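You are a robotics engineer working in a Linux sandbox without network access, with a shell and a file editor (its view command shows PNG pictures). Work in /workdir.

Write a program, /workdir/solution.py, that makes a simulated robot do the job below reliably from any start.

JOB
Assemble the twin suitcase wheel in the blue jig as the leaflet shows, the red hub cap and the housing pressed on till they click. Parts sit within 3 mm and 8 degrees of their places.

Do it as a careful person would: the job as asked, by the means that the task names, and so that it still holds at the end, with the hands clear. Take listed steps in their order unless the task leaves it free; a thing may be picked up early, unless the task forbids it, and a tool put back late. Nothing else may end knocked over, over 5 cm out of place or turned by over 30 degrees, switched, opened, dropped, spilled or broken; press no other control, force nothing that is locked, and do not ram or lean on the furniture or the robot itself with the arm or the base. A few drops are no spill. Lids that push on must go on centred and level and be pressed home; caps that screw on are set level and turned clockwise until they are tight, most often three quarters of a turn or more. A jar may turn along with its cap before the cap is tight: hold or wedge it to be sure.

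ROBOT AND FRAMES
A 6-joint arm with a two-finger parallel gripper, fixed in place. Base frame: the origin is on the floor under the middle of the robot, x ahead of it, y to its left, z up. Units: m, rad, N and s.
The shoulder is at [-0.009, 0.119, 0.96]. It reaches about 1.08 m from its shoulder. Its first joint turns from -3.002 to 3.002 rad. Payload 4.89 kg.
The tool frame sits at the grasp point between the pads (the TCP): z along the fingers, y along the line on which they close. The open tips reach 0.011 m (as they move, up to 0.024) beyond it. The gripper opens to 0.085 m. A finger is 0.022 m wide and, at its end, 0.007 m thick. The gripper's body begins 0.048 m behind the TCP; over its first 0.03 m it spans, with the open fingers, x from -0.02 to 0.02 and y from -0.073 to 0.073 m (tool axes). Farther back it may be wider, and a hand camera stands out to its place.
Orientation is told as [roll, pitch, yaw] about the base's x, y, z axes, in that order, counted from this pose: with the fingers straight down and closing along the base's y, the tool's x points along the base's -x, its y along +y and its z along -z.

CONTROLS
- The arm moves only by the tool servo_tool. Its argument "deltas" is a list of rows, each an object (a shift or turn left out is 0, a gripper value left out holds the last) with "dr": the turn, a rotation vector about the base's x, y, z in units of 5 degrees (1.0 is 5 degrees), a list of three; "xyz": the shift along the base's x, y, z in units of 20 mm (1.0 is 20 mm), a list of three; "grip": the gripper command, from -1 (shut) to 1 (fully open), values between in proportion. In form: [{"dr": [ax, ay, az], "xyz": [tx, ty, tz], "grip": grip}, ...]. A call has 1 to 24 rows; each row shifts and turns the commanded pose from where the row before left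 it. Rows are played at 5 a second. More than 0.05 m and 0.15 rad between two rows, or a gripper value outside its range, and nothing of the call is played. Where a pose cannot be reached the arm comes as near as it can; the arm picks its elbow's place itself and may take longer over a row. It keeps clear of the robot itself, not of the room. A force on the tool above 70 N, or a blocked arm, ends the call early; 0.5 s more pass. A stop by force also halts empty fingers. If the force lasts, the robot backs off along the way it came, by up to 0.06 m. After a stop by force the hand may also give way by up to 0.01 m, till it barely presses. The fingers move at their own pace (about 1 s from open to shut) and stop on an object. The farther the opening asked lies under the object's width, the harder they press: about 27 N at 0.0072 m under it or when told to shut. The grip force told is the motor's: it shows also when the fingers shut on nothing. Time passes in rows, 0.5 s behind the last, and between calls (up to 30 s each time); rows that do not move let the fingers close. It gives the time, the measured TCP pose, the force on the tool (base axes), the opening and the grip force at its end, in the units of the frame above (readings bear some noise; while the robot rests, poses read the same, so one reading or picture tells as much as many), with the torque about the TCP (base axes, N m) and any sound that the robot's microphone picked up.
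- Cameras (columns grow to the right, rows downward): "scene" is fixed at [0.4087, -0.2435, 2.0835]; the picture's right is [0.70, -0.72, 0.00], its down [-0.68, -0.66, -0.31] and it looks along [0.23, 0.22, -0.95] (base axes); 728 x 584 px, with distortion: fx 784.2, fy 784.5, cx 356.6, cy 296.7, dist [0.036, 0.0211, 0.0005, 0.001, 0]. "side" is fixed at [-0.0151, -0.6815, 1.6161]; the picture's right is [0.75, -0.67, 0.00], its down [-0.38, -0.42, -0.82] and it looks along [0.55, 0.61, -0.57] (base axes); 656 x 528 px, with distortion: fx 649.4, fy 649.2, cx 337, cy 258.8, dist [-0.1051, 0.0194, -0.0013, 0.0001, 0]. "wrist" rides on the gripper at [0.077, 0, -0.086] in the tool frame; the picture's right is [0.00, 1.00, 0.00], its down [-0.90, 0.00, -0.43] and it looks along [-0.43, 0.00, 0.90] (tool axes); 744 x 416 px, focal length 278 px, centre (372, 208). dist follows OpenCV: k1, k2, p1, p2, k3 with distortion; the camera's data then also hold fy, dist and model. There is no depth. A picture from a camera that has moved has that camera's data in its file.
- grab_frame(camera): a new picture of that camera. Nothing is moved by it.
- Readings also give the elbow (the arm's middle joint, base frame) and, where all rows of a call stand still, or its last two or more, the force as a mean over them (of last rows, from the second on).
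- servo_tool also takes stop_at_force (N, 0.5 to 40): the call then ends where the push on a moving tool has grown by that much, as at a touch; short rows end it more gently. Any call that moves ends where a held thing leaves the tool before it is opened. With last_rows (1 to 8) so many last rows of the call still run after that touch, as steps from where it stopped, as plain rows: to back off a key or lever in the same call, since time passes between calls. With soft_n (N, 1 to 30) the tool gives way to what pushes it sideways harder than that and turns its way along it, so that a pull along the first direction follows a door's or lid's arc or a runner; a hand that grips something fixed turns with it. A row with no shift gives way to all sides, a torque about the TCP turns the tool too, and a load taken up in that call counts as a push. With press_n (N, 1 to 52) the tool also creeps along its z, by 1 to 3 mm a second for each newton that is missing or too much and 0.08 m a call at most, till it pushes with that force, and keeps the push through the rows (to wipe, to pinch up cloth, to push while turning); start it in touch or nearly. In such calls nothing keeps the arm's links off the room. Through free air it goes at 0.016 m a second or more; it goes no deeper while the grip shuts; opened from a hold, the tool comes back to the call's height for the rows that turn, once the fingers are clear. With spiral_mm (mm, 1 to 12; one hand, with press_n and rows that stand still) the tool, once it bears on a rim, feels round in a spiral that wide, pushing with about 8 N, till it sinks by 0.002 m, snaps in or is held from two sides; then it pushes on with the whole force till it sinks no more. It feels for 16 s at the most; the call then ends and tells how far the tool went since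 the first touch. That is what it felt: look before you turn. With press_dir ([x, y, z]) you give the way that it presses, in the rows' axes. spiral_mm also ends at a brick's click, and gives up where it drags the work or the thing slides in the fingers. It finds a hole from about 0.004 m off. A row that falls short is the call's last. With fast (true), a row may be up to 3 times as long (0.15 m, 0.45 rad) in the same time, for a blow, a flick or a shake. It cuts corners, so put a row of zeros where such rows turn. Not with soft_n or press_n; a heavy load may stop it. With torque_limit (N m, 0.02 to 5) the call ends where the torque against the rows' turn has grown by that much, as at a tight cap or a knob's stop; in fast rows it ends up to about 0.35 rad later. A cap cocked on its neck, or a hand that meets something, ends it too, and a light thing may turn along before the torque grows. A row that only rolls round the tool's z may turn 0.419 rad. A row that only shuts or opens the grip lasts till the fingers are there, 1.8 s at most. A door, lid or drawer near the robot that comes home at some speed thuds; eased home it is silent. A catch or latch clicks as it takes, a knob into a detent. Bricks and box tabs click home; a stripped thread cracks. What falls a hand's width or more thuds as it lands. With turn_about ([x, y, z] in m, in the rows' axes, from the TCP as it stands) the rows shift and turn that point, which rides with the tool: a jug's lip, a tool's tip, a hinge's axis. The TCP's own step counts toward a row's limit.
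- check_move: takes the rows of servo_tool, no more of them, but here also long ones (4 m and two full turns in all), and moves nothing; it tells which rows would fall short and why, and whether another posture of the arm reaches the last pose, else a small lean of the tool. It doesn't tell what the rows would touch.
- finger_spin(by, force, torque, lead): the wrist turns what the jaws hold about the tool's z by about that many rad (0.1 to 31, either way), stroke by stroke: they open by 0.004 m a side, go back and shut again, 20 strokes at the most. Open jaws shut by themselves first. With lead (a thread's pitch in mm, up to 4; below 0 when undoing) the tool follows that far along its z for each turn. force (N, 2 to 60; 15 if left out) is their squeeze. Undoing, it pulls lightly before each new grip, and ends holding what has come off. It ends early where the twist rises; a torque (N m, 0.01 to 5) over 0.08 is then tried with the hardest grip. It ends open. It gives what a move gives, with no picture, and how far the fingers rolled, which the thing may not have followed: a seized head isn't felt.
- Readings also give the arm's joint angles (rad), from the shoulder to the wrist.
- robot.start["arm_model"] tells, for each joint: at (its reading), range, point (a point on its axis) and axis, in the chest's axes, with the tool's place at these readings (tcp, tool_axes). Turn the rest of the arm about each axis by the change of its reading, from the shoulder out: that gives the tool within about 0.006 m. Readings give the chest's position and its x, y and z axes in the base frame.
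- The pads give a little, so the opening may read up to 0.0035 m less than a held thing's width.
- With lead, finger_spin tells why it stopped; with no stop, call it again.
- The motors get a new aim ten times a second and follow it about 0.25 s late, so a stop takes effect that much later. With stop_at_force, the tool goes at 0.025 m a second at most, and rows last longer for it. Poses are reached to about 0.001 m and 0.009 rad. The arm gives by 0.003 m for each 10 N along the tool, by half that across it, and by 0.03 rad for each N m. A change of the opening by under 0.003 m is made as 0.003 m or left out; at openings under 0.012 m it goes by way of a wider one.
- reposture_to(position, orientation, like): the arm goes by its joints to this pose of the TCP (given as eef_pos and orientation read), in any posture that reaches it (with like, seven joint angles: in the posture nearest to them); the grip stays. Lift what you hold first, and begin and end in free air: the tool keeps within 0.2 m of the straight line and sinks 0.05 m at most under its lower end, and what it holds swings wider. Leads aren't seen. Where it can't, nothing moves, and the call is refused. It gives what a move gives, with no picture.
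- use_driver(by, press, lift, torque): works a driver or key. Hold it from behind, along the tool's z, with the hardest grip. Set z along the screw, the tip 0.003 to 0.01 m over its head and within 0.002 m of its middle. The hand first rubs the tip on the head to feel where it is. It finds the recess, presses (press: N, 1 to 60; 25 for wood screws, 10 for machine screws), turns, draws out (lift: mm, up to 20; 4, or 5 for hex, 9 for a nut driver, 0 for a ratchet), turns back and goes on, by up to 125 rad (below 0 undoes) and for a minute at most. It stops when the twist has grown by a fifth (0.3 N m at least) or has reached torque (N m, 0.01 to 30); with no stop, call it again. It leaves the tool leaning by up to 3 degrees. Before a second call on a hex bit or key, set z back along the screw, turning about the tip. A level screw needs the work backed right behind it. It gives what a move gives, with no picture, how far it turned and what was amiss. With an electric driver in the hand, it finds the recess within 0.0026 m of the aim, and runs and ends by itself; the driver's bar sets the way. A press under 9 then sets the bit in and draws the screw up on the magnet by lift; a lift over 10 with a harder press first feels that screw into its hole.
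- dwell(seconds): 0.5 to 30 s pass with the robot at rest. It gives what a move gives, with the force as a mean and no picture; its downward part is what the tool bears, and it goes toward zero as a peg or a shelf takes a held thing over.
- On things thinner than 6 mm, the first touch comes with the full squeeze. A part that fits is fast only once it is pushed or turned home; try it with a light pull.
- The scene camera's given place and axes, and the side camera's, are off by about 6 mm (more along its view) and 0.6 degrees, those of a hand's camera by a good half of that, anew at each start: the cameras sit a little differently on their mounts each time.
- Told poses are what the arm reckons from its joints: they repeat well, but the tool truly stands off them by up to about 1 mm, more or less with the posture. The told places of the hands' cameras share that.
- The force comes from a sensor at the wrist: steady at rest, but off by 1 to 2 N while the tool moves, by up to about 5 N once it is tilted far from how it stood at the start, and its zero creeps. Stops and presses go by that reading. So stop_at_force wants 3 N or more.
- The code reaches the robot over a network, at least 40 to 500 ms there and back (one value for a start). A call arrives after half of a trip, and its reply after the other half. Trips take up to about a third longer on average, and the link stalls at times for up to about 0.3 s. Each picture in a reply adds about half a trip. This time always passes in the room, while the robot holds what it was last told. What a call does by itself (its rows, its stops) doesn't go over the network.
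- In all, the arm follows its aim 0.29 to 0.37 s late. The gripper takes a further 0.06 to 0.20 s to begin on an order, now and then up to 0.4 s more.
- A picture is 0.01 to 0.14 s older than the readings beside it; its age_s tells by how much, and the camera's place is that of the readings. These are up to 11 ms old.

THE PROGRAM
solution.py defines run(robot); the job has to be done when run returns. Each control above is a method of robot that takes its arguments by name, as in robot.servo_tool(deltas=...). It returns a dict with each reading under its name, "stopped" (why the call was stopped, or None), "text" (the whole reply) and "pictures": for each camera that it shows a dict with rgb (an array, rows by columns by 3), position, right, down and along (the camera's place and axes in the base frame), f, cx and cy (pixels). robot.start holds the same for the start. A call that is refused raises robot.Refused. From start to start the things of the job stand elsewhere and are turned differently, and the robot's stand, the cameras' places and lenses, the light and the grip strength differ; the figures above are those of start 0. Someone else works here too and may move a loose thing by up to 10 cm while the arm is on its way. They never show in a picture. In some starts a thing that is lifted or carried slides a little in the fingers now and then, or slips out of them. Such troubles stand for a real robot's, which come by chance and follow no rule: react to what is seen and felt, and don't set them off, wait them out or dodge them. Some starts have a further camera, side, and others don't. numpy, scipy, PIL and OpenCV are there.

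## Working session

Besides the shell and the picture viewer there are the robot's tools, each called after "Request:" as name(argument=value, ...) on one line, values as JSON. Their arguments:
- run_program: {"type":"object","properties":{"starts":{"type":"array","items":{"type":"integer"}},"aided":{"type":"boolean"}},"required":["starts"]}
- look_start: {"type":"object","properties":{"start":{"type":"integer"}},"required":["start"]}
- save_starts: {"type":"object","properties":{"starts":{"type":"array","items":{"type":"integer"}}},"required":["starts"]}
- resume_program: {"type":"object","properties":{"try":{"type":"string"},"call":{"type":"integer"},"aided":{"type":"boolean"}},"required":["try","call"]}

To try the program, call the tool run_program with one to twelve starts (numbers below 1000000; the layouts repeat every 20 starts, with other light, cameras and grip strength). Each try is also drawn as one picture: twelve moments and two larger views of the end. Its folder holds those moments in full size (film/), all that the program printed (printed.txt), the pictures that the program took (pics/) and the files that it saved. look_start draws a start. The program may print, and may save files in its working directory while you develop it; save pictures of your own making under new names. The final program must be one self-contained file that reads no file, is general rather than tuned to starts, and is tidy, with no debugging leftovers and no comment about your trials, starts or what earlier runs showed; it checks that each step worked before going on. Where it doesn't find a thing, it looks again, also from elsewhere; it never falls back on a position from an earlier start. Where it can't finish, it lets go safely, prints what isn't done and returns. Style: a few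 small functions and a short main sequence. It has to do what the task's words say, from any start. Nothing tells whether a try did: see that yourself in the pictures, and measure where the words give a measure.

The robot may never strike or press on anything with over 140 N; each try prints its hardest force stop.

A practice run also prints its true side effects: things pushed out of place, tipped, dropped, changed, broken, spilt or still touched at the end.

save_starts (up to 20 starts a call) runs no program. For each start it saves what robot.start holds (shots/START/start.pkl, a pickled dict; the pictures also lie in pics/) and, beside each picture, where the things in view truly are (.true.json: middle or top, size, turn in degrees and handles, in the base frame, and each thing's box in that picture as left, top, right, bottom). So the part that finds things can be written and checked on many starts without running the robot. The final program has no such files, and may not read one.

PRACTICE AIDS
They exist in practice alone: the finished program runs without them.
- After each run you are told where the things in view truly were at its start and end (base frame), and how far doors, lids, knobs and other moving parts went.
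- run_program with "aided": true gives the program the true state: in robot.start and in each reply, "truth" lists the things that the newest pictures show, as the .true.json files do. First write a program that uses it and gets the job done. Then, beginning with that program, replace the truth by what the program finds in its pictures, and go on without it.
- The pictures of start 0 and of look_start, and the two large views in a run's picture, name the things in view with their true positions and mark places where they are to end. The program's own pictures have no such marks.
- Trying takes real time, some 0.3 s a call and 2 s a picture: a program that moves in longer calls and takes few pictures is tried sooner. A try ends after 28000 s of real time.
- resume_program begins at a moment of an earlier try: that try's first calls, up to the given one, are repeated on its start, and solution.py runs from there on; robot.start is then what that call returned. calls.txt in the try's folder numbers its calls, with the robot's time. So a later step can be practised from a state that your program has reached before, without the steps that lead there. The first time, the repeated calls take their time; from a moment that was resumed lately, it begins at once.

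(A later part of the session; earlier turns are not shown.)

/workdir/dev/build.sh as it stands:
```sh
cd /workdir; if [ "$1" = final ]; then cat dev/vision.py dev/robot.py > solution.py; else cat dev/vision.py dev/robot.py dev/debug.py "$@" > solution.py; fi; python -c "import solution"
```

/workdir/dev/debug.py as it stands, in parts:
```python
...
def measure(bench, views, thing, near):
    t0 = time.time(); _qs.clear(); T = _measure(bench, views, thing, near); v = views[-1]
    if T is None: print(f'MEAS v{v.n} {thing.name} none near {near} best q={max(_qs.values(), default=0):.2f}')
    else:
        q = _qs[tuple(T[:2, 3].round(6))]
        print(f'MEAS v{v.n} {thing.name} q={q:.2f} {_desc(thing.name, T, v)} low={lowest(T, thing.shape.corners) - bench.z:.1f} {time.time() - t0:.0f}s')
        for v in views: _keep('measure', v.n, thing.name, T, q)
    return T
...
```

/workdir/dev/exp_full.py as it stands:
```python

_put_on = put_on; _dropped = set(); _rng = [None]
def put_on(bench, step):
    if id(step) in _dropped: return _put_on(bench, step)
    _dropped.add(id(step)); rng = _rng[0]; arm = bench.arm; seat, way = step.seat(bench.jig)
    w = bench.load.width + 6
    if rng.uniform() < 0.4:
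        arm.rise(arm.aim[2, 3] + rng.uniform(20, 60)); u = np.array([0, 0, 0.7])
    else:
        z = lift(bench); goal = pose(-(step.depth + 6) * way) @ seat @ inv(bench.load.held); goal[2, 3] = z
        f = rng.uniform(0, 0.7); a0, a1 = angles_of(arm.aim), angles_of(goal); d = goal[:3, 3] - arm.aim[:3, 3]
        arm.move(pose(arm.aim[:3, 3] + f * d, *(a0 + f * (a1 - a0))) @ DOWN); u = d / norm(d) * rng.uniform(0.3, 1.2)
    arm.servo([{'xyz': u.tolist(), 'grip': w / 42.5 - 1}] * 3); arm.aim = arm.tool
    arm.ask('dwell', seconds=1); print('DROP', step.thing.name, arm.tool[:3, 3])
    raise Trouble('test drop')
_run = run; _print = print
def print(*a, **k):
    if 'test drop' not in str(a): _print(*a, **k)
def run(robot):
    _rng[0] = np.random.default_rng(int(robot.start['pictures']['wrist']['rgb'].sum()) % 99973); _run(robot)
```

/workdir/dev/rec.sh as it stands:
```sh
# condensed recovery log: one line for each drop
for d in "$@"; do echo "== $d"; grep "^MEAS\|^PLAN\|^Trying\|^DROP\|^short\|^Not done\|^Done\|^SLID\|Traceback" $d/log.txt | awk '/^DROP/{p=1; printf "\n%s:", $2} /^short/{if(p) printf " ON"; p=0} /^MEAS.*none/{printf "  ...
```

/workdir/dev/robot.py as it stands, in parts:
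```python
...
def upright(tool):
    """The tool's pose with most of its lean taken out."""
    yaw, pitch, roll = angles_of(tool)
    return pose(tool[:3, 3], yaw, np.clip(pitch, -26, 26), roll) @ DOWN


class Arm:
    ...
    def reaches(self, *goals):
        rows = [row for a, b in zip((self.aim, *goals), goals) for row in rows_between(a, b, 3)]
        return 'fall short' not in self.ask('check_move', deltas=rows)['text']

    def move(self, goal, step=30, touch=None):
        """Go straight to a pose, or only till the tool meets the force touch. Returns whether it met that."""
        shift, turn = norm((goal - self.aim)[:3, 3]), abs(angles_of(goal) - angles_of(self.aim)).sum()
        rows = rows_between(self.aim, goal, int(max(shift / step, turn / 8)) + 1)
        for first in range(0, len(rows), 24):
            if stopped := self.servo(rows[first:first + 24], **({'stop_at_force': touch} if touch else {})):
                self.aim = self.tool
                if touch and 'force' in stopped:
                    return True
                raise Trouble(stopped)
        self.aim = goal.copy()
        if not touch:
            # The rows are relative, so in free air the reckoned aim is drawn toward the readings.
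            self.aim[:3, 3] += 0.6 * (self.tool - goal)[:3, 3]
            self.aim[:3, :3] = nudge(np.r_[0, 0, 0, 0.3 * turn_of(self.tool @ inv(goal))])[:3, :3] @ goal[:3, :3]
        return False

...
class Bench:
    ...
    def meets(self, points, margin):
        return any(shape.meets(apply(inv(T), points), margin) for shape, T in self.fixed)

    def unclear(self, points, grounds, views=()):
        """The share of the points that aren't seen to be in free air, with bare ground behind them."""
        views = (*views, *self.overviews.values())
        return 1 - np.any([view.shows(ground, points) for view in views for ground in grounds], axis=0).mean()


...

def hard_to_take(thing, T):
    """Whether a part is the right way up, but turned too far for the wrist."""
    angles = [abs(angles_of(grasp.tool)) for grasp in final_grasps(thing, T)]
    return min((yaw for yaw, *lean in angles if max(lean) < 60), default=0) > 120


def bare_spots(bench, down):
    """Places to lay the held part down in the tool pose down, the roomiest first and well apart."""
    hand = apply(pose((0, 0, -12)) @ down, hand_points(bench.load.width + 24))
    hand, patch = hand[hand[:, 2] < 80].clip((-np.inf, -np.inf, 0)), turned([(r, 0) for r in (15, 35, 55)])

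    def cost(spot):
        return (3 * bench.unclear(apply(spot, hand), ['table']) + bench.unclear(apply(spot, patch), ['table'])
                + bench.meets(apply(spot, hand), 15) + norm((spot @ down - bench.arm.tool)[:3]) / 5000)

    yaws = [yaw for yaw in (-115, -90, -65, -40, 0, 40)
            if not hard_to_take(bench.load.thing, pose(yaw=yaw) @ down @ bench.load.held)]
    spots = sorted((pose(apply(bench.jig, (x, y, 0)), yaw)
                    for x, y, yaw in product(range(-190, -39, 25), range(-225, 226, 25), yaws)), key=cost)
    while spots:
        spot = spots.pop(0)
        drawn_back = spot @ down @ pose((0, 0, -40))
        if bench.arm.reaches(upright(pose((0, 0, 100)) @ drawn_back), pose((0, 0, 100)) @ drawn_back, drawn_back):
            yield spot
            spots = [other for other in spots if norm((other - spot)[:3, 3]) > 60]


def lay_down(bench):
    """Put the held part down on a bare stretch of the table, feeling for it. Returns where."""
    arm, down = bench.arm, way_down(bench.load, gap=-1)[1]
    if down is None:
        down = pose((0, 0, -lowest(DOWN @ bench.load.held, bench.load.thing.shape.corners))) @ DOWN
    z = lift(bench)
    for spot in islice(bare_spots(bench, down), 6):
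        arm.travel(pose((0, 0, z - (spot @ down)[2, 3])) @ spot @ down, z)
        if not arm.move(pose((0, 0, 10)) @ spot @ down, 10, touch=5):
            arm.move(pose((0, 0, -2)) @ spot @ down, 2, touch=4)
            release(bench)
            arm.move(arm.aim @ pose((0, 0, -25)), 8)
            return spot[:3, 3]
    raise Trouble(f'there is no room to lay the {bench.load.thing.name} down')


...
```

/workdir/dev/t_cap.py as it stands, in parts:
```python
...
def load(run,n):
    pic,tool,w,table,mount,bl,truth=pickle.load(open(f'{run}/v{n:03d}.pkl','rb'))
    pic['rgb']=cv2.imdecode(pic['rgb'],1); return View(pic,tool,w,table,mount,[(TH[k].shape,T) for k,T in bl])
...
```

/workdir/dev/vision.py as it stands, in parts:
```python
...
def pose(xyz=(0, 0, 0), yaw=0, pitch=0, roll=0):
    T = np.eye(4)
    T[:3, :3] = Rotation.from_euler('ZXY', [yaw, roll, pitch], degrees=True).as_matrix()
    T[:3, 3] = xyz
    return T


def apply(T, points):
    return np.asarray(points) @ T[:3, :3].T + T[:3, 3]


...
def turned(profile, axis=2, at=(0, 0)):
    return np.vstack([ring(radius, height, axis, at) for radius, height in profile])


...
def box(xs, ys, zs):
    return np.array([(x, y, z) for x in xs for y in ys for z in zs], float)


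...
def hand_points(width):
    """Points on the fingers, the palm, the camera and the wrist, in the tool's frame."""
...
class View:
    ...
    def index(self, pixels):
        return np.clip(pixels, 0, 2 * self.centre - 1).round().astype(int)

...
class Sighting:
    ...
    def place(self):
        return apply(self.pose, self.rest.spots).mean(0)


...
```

```bash
cd /workdir && sed -i 's/q = _qs\[tuple(T\[:2, 3\].round(6))\]/q = _qs.get(tuple(T[:2, 3].round(6)), 0.6)/' dev/debug.py; F='FIT is_on\|look_from\|release\|chk '; c() { grep -v "$F" | cut -c1-190 | sed 's/  */ /g; s/ t=[0-9.]*//; s/stop_at_force/saf/'; }; sh dev/rec.sh runs/027_* | sed 's/<stopped in row [0-9]*: the held thing left the to*>/<SLIP>/g' | grep -v "^$\|^Done\|^[a-z]*: v[0-9]*:.[0-9]*F ON$"; echo 168; awk '/^DROP fork/{p=1} /^Trying/{p=0} p' runs/027_start168/log.txt | c | tail -22;  echo 171; grep -B4 "^Trying" runs/027_start171/log.txt | c
```

```text
== runs/027_start166
axle: v24:.84F <the axle pin has moved or was missed> v35:.81F ON <the wheel has moved or was missed> <SLIP>
fork: v88:.65* v92:.61* v96:.68F ON
thrust: v158:.66* <SLIP> v174:.66* v178:.76F ON
housing: v201:.72* v205:.74F ON
== runs/027_start167
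axle: v28:.66* v32:.65* v36:.92F ON
fork: v78:.75* v82:.72F ON
hub: v120:.95* v124:.89* v128:.00F slid ON
thrust: v148:.78* v152:.87F ON
housing: v171:.82F <the housing has moved or was missed> v183:.79F ON
== runs/027_start168
axle: v28:.73* v32:.67* v36:.91F ON
fork: v78:.80* <SLIP> none none none none none none none none none
Not done: the fork was not found. Still to put on: fork, wheel, hub cap, thrust bearing, housing
== runs/027_start169
axle: v28:.66* v32:.88F ON
hub: v108:.96*== runs/027_start170
axle: none v31:.52* v35:.86F ON <the wheel has moved or was missed>
wheel: v66:.92F <SLIP> v78:.92F ON
fork: v101:.70* <SLIP> v117:.75* v121:.68F ON <SLIP>
hub: v175:.00F ON <SLIP>
housing: v222:.84* v226:.79F ON
== runs/027_start171
axle: v24:.90F slid ON
wheel: v43:.96F ON <SLIP>
hub: v100:.96* v104:.83* <SLIP> none
Not done: the hub cap was not found. Still to put on: hub cap, thrust bearing, housing
168
DROP fork [ 702.2 -120.5 871.2]
 mv #297 let_go p=[ 701.7 -120.4 890.2] a=[-95.3 -0.1 0. ] F=[-0.7, 0.2, 0.1] w=46.2 
MEAS v78 fork q=0.80 c=[ 712.7 -192.2 758.8] ypr=[156. 95. -7.] low=0.0 19s
PLAN [-24. -20. 7.] w 7.6 cost 2.56 down 1.65 [-0. 70. 5.] off 0.20 0s
 mv #344 pick p=[ 671.3 -175.4 852.5] a=[-23.3 -20. 7.2] F=[0.3, -0.9, -0.3] w=85.3 
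 do #345 pick {'grip': 22} p=[ 671.3 -175.5 852.5] a=[-23.4 -20. 7.2] F=[0.2, -0.5, -0.4] w=22.1 
 mv #346 pick p=[ 671.2 -175.9 821.8] a=[-23.4 -20. 7.2] F=[0.9, -0.2, 0.1] w=21.8 
 mv #347 pick p=[ 671.1 -174.9 821.7] a=[-23.9 -20. 7.2] F=[0.8, -0.6, 0.8] w=22.1 
 mv #348 pick p=[ 671.1 -174.8 822.8] a=[-23.9 -20. 7.2] F=[0.8, -0.3, 0.0] w=22.1 
 mv #349 pick p=[ 671.1 -175.4 823. ] a=[-23.9 -20. 7.2] F=[0.8, -0.1, 0.3] w=22.1 
FIT pick v79 fork q=0.78 moved=[ 0.4 -0.1 -0.8][ 0. 0. -0.] c=[ 713.5 -192.4 758.5] ypr=[156. 95. -7.] 
 do #352 pick {'saf': 6} p=[ 691.6 -176.6 770.9] a=[-23.8 -20. 7.1] F=[0.3, -0.1, 0.6] w=21.8 
 do #353 pick {'grip': 0} p=[ 691.7 -176.6 770.8] a=[-23.9 -19.6 6.9] F=[-0.1, 0.0, 0.5] w=8.8 
 mv #354 lift p=[ 691.9 -176.4 786. ] a=[-23.9 -19.6 6.9] F=[0.9, 0.1, -0.3] w=8.8 
 mv #355 lift p=[ 692.1 -176.3 873.6] a=[-23.8 -19.6 6.9] F=[0.8, -0.2, -0.2] w=8.8 
 mv #357 lay_down p=[504.6 -25.2 873.5] a=[-89.9 25.7 4.9] F=[0.8, -0.7, -0.2] w=5.1 
 do #358 lay_down p=[504.2 -24.7 873.4] a=[-90. 27.1 5.1] F=[0.8, -1.1, -0.4] w=0.0 ['heard: thud', 'stopped in row 1: the held thing left the tool']
171
 do #224 pick {'saf': 6} p=[ 816.4 -230.4 786.9] a=[-111.3 -0.1 -0.1] F=[-0.1, -0.1, 0.4] w=46.3 
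 do #225 pick {'grip': 0} p=[ 816.4 -230.4 787.2] a=[-111.3 -0.1 -0.1] F=[-0.4, 0.4, 0.5] w=31.9 
 mv #226 lift p=[ 816.5 -230.3 802.8] a=[-111.3 -0.1 -0.1] F=[0.2, 0.1, -0.4] w=31.9 
 do #227 lift p=[ 816.7 -230.4 869.6] a=[-111.3 -0.1 0. ] F=[0.0, -0.1, -0.4] w=0.0 ['stopped in row 5: the held thing left the tool']
Trying again: stopped in row 5: the held thing left the tool; the commanded pose is now the measured one
--
 mv #477 lay_down p=[585.7 -28.9 866.5] a=[-65.1 25.8 0.3] F=[1.8, -1.4, -0.5] w=22.1 
 mv #478 lay_down p=[586. -29.3 866.7] a=[-65.3 70.1 0.1] F=[4.7, -3.8, -0.3] w=21.6 
 do #479 lay_down {'saf': 5} p=[586.1 -29.2 841.3] a=[-65.2 70.1 0. ] F=[5.0, -3.8, 0.7] w=0.0 ['heard: thud', 'stopped in row 3: the held thing left the tool']
Trying again: stopped in row 3: the held thing left the tool; the commanded pose is now the measured one
```

```bash
cd /workdir && python - <<'EOF'
p='/workdir/dev/robot.py'; s=open(p).read()
i=s.index('def bare_spots'); j=s.index('def lay_down')
s=s[:i]+'''def spot_cost(bench, spot, down):
    """How cramped a spot is for the part and the hand, and how near the table's front edge."""
    tool = spot @ down
    hand = apply(pose((0, 0, -12)) @ tool, hand_points(bench.load.width + 24))
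    hand = np.maximum(hand[hand[:, 2] < bench.z + 80], (-np.inf, -np.inf, bench.z))
    cramped = 3 * bench.unclear(hand, ['table']) + bench.unclear(apply(spot, PATCH), ['table']) + bench.meets(hand, 15)
    toward_edge = (max(0, bench.jig[0, 3] - spot[0, 3] - 90) / 140) ** 2 + max(0, -tool[0, 2]) / 4
    return cramped + toward_edge + norm((tool - bench.arm.tool)[:3]) / 5000


def bare_spots(bench, down):
    """Places in reach to lay the held part down in the tool pose down, the best first and well apart."""
    yaws = [yaw for yaw in (-115, -90, -65, -40, 0, 40, 90)
            if not hard_to_take(bench.load.thing, pose(yaw=yaw) @ down @ bench.load.held)]
    places = apply(bench.jig, box(range(-190, 36, 25), range(-225, 226, 25), [0]))
    spots = sorted((pose(place, yaw) for place, yaw in product(places, yaws) if yaw < 60 or place[1] > 150),
                   key=lambda spot: spot_cost(bench, spot, down))
    while spots:
        spot = spots.pop(0)
        drawn_back = spot @ down @ pose((0, 0, -40))
        above = pose((0, 0, 100)) @ drawn_back
        if bench.arm.reaches(upright(above), above, drawn_back):
            yield spot
            spots = [other for other in spots if norm((other - spot)[:3, 3]) > 60]


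'''+s[j:]
s=s.replace('''def hard_to_take(''','''PATCH = turned([(radius, 0) for radius in (15, 35, 55)])


def hard_to_take(''')
open(p,'w').write(s)
EOF
sh dev/build.sh dev/exp_full.py
```

```text
(no output)
```

Request:
run_program(starts=[172,173,174,175,176,177])

```text
start 172: the program ran to its end; ended at 2119 s after 935 calls; force stops 0; side effects: sw race on the floor; picture: runs/028_start172/film.png
truly, at the start (base frame, m): axle pin middle [0.829, 0.112, 0.766], turned -100.0 degrees; suitcase wheel middle [0.863, -0.094, 0.746], turned -8.0 degrees; suitcase wheel middle [0.831, 0.232, 0.746], turned 72.0 degrees; wheel fork middle [0.887, -0.214, 0.768], turned -3.0 degrees; thrust bearing middle [0.806, -0.205, 0.763], turned -3.0 degrees; hub cap middle [0.748, 0.297, 0.746], turned -150.0 degrees; wheel housing middle [0.704, -0.098, 0.76], turned -28.0 degrees; roll of webbing middle [0.64, 0.455, 0.75], turned -90.0 degrees
truly, at the end (base frame, m): axle pin middle [0.77, 0.01, 0.782], turned 167.0 degrees; suitcase wheel middle [0.77, 0.01, 0.794], turned -102.0 degrees; suitcase wheel middle [0.77, 0.01, 0.768], turned 178.0 degrees; wheel fork middle [0.778, -0.017, 0.781], turned -1.0 degrees; thrust bearing middle [-0.345, -0.529, 0.017], turned 11.0 degrees; hub cap middle [0.77, 0.01, 0.807], turned -45.0 degrees; wheel housing middle [0.704, -0.098, 0.76], turned -28.0 degrees; fork rest middle [0.846, -0.207, 0.751], turned -93.0 degrees; leaflet middle [1.085, 0.032, 0.873], turned -89.0 degrees
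truly, parts that move: stapler arm turns from 0 (shut) to 9 (open) degrees: -0 at the start, -0 to -0 on the way, -0 at the end; white card box inner wall turns from 90 (shut) to 0 (open) degrees: -0 at the start, -0 to -0 on the way, -0 at the end; white card box wall top turns from 90 (shut) to 0 (open) degrees: -0 at the start, -0 to -0 on the way, -0 at the end; white card box front wall turns from 90 (shut) to 0 (open) degrees: -0 at the start, -0 to -0 on the way, -0 at the end; white card box right front ear turns from 90 (shut) to 0 (open) degrees: -0 at the start, -0 to -0 on the way, -0 at the end; white card box left front ear turns from 90 (shut) to 0 (open) degrees: -0 at the start, -0 to -0 on the way, -0 at the end
Trying again: the fork has moved or was missed
Trying again: the fork has moved or was missed
Trying again: the fork has moved or was missed
Trying again: stopped in row 6: the held thing left the tool; the commanded pose is now the measured one
Not done: the thrust bearing was not found. Still to put on: thrust bearing, housing

start 173: the program ran to its end; ended at 1522 s after 855 calls; force stops 0; side effects: none; picture: runs/028_start173/film.png
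truly, at the start (base frame, m): axle pin middle [0.823, 0.184, 0.766], turned -114.0 degrees; suitcase wheel middle [0.572, 0.117, 0.746], turned 102.0 degrees; suitcase wheel middle [0.795, 0.016, 0.746], turned 138.0 degrees; wheel fork middle [0.764, -0.123, 0.768], turned -3.0 degrees; thrust bearing middle [0.683, -0.114, 0.763], turned -3.0 degrees; hub cap middle [0.61, 0.032, 0.746], turned 30.0 degrees; wheel housing middle [0.542, 0.009, 0.76], turned -5.0 degrees; roll of webbing middle [0.59, 0.505, 0.75], turned -90.0 degrees
truly, at the end (base frame, m): axle pin middle [0.72, 0.061, 0.782], turned 47.0 degrees; suitcase wheel middle [0.72, 0.061, 0.794], turned 133.0 degrees; suitcase wheel middle [0.72, 0.061, 0.769], turned 49.0 degrees; wheel fork middle [0.728, 0.034, 0.781], turned 0.0 degrees; thrust bearing middle [0.731, 0.018, 0.781], turned 1.0 degrees; hub cap middle [0.72, 0.061, 0.807], turned -43.0 degrees; wheel housing middle [0.731, -0.003, 0.781], turned 0.0 degrees; fork rest middle [0.723, -0.116, 0.751], turned -93.0 degrees; leaflet middle [1.003, -0.053, 0.873], turned -106.0 degrees
truly, parts that move: stapler arm turns from 0 (shut) to 9 (open) degrees: -0 at the start, -0 to -0 on the way, -0 at the end; white card box inner wall turns from 90 (shut) to 0 (open) degrees: -0 at the start, -0 to -0 on the way, -0 at the end; white card box wall top turns from 90 (shut) to 0 (open) degrees: -0 at the start, -0 to -0 on the way, -0 at the end; white card box right front ear turns from 90 (shut) to 0 (open) degrees: -0 at the start, -0 to -0 on the way, -0 at the end

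start 174: the program ran to its end; ended at 238 s after 139 calls; force stops 0; side effects: sw axle is still touched; picture: runs/028_start174/film.png
truly, at the start (base frame, m): axle pin middle [0.553, 0.347, 0.766], turned 32.0 degrees; suitcase wheel middle [0.595, 0.003, 0.746], turned 84.0 degrees; suitcase wheel middle [0.715, 0.326, 0.746], turned 26.0 degrees; wheel fork middle [0.699, -0.136, 0.768], turned -5.0 degrees; thrust bearing middle [0.618, -0.124, 0.763], turned -5.0 degrees; hub cap middle [0.489, -0.179, 0.746], turned -154.0 degrees; wheel housing middle [0.482, -0.009, 0.76], turned 10.0 degrees
truly, at the end (base frame, m): axle pin middle [0.603, 0.339, 0.834], turned -57.0 degrees; suitcase wheel middle [0.595, 0.003, 0.746], turned 84.0 degrees; suitcase wheel middle [0.715, 0.326, 0.746], turned 26.0 degrees; wheel fork middle [0.699, -0.136, 0.768], turned -5.0 degrees; thrust bearing middle [0.618, -0.124, 0.763], turned -5.0 degrees; hub cap middle [0.489, -0.179, 0.746], turned -154.0 degrees; wheel housing middle [0.483, -0.009, 0.76], turned 11.0 degrees; packet of rings middle [0.665, 0.55, 0.75], turned 4.0 degrees; roll of webbing middle [0.54, 0.555, 0.75], turned -90.0 degrees; white card box inner wall middle [0.635, 0.689, 0.741], turned to -0.0 degrees (shut 90.0, open 0.0); leaflet middle [0.918, 0.093, 0.873], turned -103.0 degrees; white card box wall top middle [0.635, 0.717, 0.741], turned to -0.0 degrees (shut 90.0, open 0.0); white card box front wall middle [0.635, 0.746, 0.741], turned to -0.0 degrees (shut 90.0, open 0.0); white card box left front ear middle [0.518, 0.746, 0.741], turned to -0.0 degrees (shut 90.0, open 0.0)
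truly, parts that move: white card box inner wall turns from 90 (shut) to 0 (open) degrees: -0 at the start, -0 to -0 on the way, -0 at the end; white card box wall top turns from 90 (shut) to 0 (open) degrees: -0 at the start, -0 to -0 on the way, -0 at the end; white card box left front ear turns from 90 (shut) to 0 (open) degrees: -0 at the start, -0 to -0 on the way, -0 at the end; white card box front wall turns from 90 (shut) to 0 (open) degrees: -0 at the start, -0 to -0 on the way, -0 at the end; white card box right front ear turns from 90 (shut) to 0 (open) degrees: -0 at the start, -0 to -0 on the way, -0 at the end
Trying again: stopped in row 6: the arm was blocked (forearm on something outside); the commanded pose is now the measured o
Not done: stopped in row 6: the arm was blocked (forearm on something outside); the commanded pose is now the  axle pin, wheel, fork, wheel, hub cap, thrust bearing, housing

start 175: the program ran to its end; ended at 1763 s after 844 calls; force stops 0; side effects: none; picture: runs/028_start175/film.png
truly, at the start (base frame, m): axle pin middle [0.549, -0.165, 0.766], turned -21.0 degrees; suitcase wheel middle [0.637, 0.03, 0.746], turned 87.0 degrees; suitcase wheel middle [0.573, 0.112, 0.746], turned 166.0 degrees; wheel fork middle [0.816, -0.22, 0.768], turned 14.0 degrees; thrust bearing middle [0.736, -0.236, 0.763], turned 14.0 degrees; hub cap middle [0.819, 0.099, 0.746], turned -48.0 degrees; wheel housing middle [0.588, -0.23, 0.76], turned 10.0 degrees; fork rest middle [0.775, -0.226, 0.751], turned -76.0 degrees
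truly, at the end (base frame, m): axle pin middle [0.72, -0.039, 0.782], turned -59.0 degrees; suitcase wheel middle [0.72, -0.04, 0.794], turned -154.0 degrees; suitcase wheel middle [0.72, -0.04, 0.769], turned 72.0 degrees; wheel fork middle [0.728, -0.066, 0.781], turned 0.0 degrees; thrust bearing middle [0.731, -0.082, 0.781], turned 0.0 degrees; hub cap middle [0.72, -0.039, 0.807], turned 35.0 degrees; wheel housing middle [0.731, -0.103, 0.781], turned -180.0 degrees; fork rest middle [0.775, -0.226, 0.751], turned -75.0 degrees; leaflet middle [0.995, -0.13, 0.873], turned -84.0 degrees
truly, parts that move: stapler arm turns from 0 (shut) to 9 (open) degrees: -0 at the start, -0 to -0 on the way, -0 at the end; white card box inner wall turns from 90 (shut) to 0 (open) degrees: -0 at the start, -0 to -0 on the way, -0 at the end; white card box wall top turns from 90 (shut) to 0 (open) degrees: -0 at the start, -0 to -0 on the way, -0 at the end; white card box front wall turns from 90 (shut) to 0 (open) degrees: -0 at the start, -0 to -0 on the way, -0 at the end; white card box right front ear turns from 90 (shut) to 0 (open) degrees: -0 at the start, -0 to -0 on the way, -0 at the end
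Trying again: stopped in row 6: the held thing left the tool; the commanded pose is now the measured one

start 176: the program ran to its end; ended at 1503 s after 830 calls; force stops 0; side effects: none; picture: runs/028_start176/film.png
truly, at the start (base frame, m): axle pin middle [0.86, 0.068, 0.766], turned 64.0 degrees; suitcase wheel middle [0.621, 0.151, 0.746], turned 55.0 degrees; suitcase wheel middle [0.886, 0.226, 0.746], turned 97.0 degrees; wheel fork middle [0.831, -0.063, 0.768], turned 3.0 degrees; thrust bearing middle [0.75, -0.061, 0.763], turned 3.0 degrees; hub cap middle [0.913, 0.029, 0.746], turned -177.0 degrees; wheel housing middle [0.641, 0.035, 0.76], turned 21.0 degrees; roll of webbing middle [0.64, 0.555, 0.75], turned -90.0 degrees
truly, at the end (base frame, m): axle pin middle [0.77, 0.111, 0.782], turned -134.0 degrees; suitcase wheel middle [0.77, 0.11, 0.769], turned -35.0 degrees; suitcase wheel middle [0.77, 0.111, 0.794], turned 3.0 degrees; wheel fork middle [0.778, 0.084, 0.781], turned 0.0 degrees; thrust bearing middle [0.781, 0.068, 0.781], turned 0.0 degrees; hub cap middle [0.77, 0.111, 0.807], turned -162.0 degrees; wheel housing middle [0.781, 0.047, 0.781], turned 180.0 degrees; fork rest middle [0.791, -0.06, 0.751], turned -87.0 degrees; leaflet middle [1.077, 0.126, 0.873], turned -99.0 degrees
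truly, parts that move: white card box inner wall turns from 90 (shut) to 0 (open) degrees: -0 at the start, -0 to -0 on the way, -0 at the end; white card box wall top turns from 90 (shut) to 0 (open) degrees: -0 at the start, -0 to -0 on the way, -0 at the end; white card box front wall turns from 90 (shut) to 0 (open) degrees: -0 at the start, -0 to -0 on the way, -0 at the end; white card box right front ear turns from 90 (shut) to 0 (open) degrees: -0 at the start, -0 to -0 on the way, -0 at the end; white card box left front ear turns from 90 (shut) to 0 (open) degrees: -0 at the start, -0 to -0 on the way, -0 at the end; stapler arm turns from 0 (shut) to 9 (open) degrees: -0 at the start, -0 to -0 on the way, -0 at the end

start 177: the program ran to its end; ended at 1708 s after 847 calls; force stops 0; side effects: none; picture: runs/028_start177/film.png
truly, at the start (base frame, m): axle pin middle [0.649, 0.121, 0.766], turned 148.0 degrees; suitcase wheel middle [0.529, 0.013, 0.746], turned 43.0 degrees; suitcase wheel middle [0.563, -0.101, 0.746], turned 18.0 degrees; wheel fork middle [0.706, -0.207, 0.768], turned 8.0 degrees; thrust bearing middle [0.624, -0.214, 0.763], turned 8.0 degrees; hub cap middle [0.485, -0.092, 0.746], turned -80.0 degrees; wheel housing middle [0.483, -0.17, 0.76], turned -2.0 degrees
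truly, at the end (base frame, m): axle pin middle [0.67, 0.011, 0.782], turned -81.0 degrees; suitcase wheel middle [0.67, 0.011, 0.769], turned -46.0 degrees; suitcase wheel middle [0.67, 0.011, 0.794], turned -111.0 degrees; wheel fork middle [0.678, -0.016, 0.781], turned 0.0 degrees; thrust bearing middle [0.681, -0.031, 0.781], turned 0.0 degrees; hub cap middle [0.67, 0.011, 0.807], turned -25.0 degrees; wheel housing middle [0.681, -0.052, 0.781], turned 0.0 degrees; fork rest middle [0.666, -0.209, 0.751], turned -83.0 degrees; leaflet middle [0.936, -0.101, 0.873], turned -95.0 degrees
truly, parts that move: stapler arm turns from 0 (shut) to 9 (open) degrees: -0 at the start, -0 to -0 on the way, -0 at the end; white card box inner wall turns from 90 (shut) to 0 (open) degrees: -0 at the start, -0 to -0 on the way, -0 at the end; white card box wall top turns from 90 (shut) to 0 (open) degrees: -0 at the start, -0 to -0 on the way, -0 at the end; white card box front wall turns from 90 (shut) to 0 (open) degrees: -0 at the start, -0 to -0 on the way, -0 at the end; white card box left front ear turns from 90 (shut) to 0 (open) degrees: -0 at the start, -0 to -0 on the way, -0 at the end
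```

```bash
cd /workdir && ls && ls dev && wc -l dev/vision.py dev/robot.py && ls runs | tail -20
```

```text
dev
pics
runs
shots
solution.py
start0
view
base.py
build.sh
cal0.py
cal14.npy
cal14b.npy
cal4.npy
colstat.py
crops.py
debug.py
edge.py
exp_chk.py
exp_drop.py
exp_full.py
exp_pin.py
exp_press.py
exp_rec.py
log.sh
m_bear.py
m_fing.py
m_jig.py
m_jig2.py
m_jig3.py
m_parts.py
ov.py
proto.py
rec.sh
robot.py
robot_v2.py
robot_v3.py
robot_v4.py
sheet.py
show.py
sum.sh
t_bad.py
t_cap.py
t_conf.py
t_drops.py
t_find.py
t_hand.py
t_meas.py
t_pin.py
t_pin2.py
t_pinr.py
t_plan.py
t_rank.py
t_re.py
t_seat.py
t_six.py
t_slides.py
t_tips.py
vision.py
vision_v2.py
vision_v3.py
vision_v4.py
  513 dev/vision.py
  574 dev/robot.py
 1087 total
026_start158
026_start159
026_start160
026_start161
026_start162
026_start163
026_start164
026_start165
027_start166
027_start167
027_start168
027_start169
027_start170
027_start171
028_start172
028_start173
028_start174
028_start175
028_start176
028_start177
```

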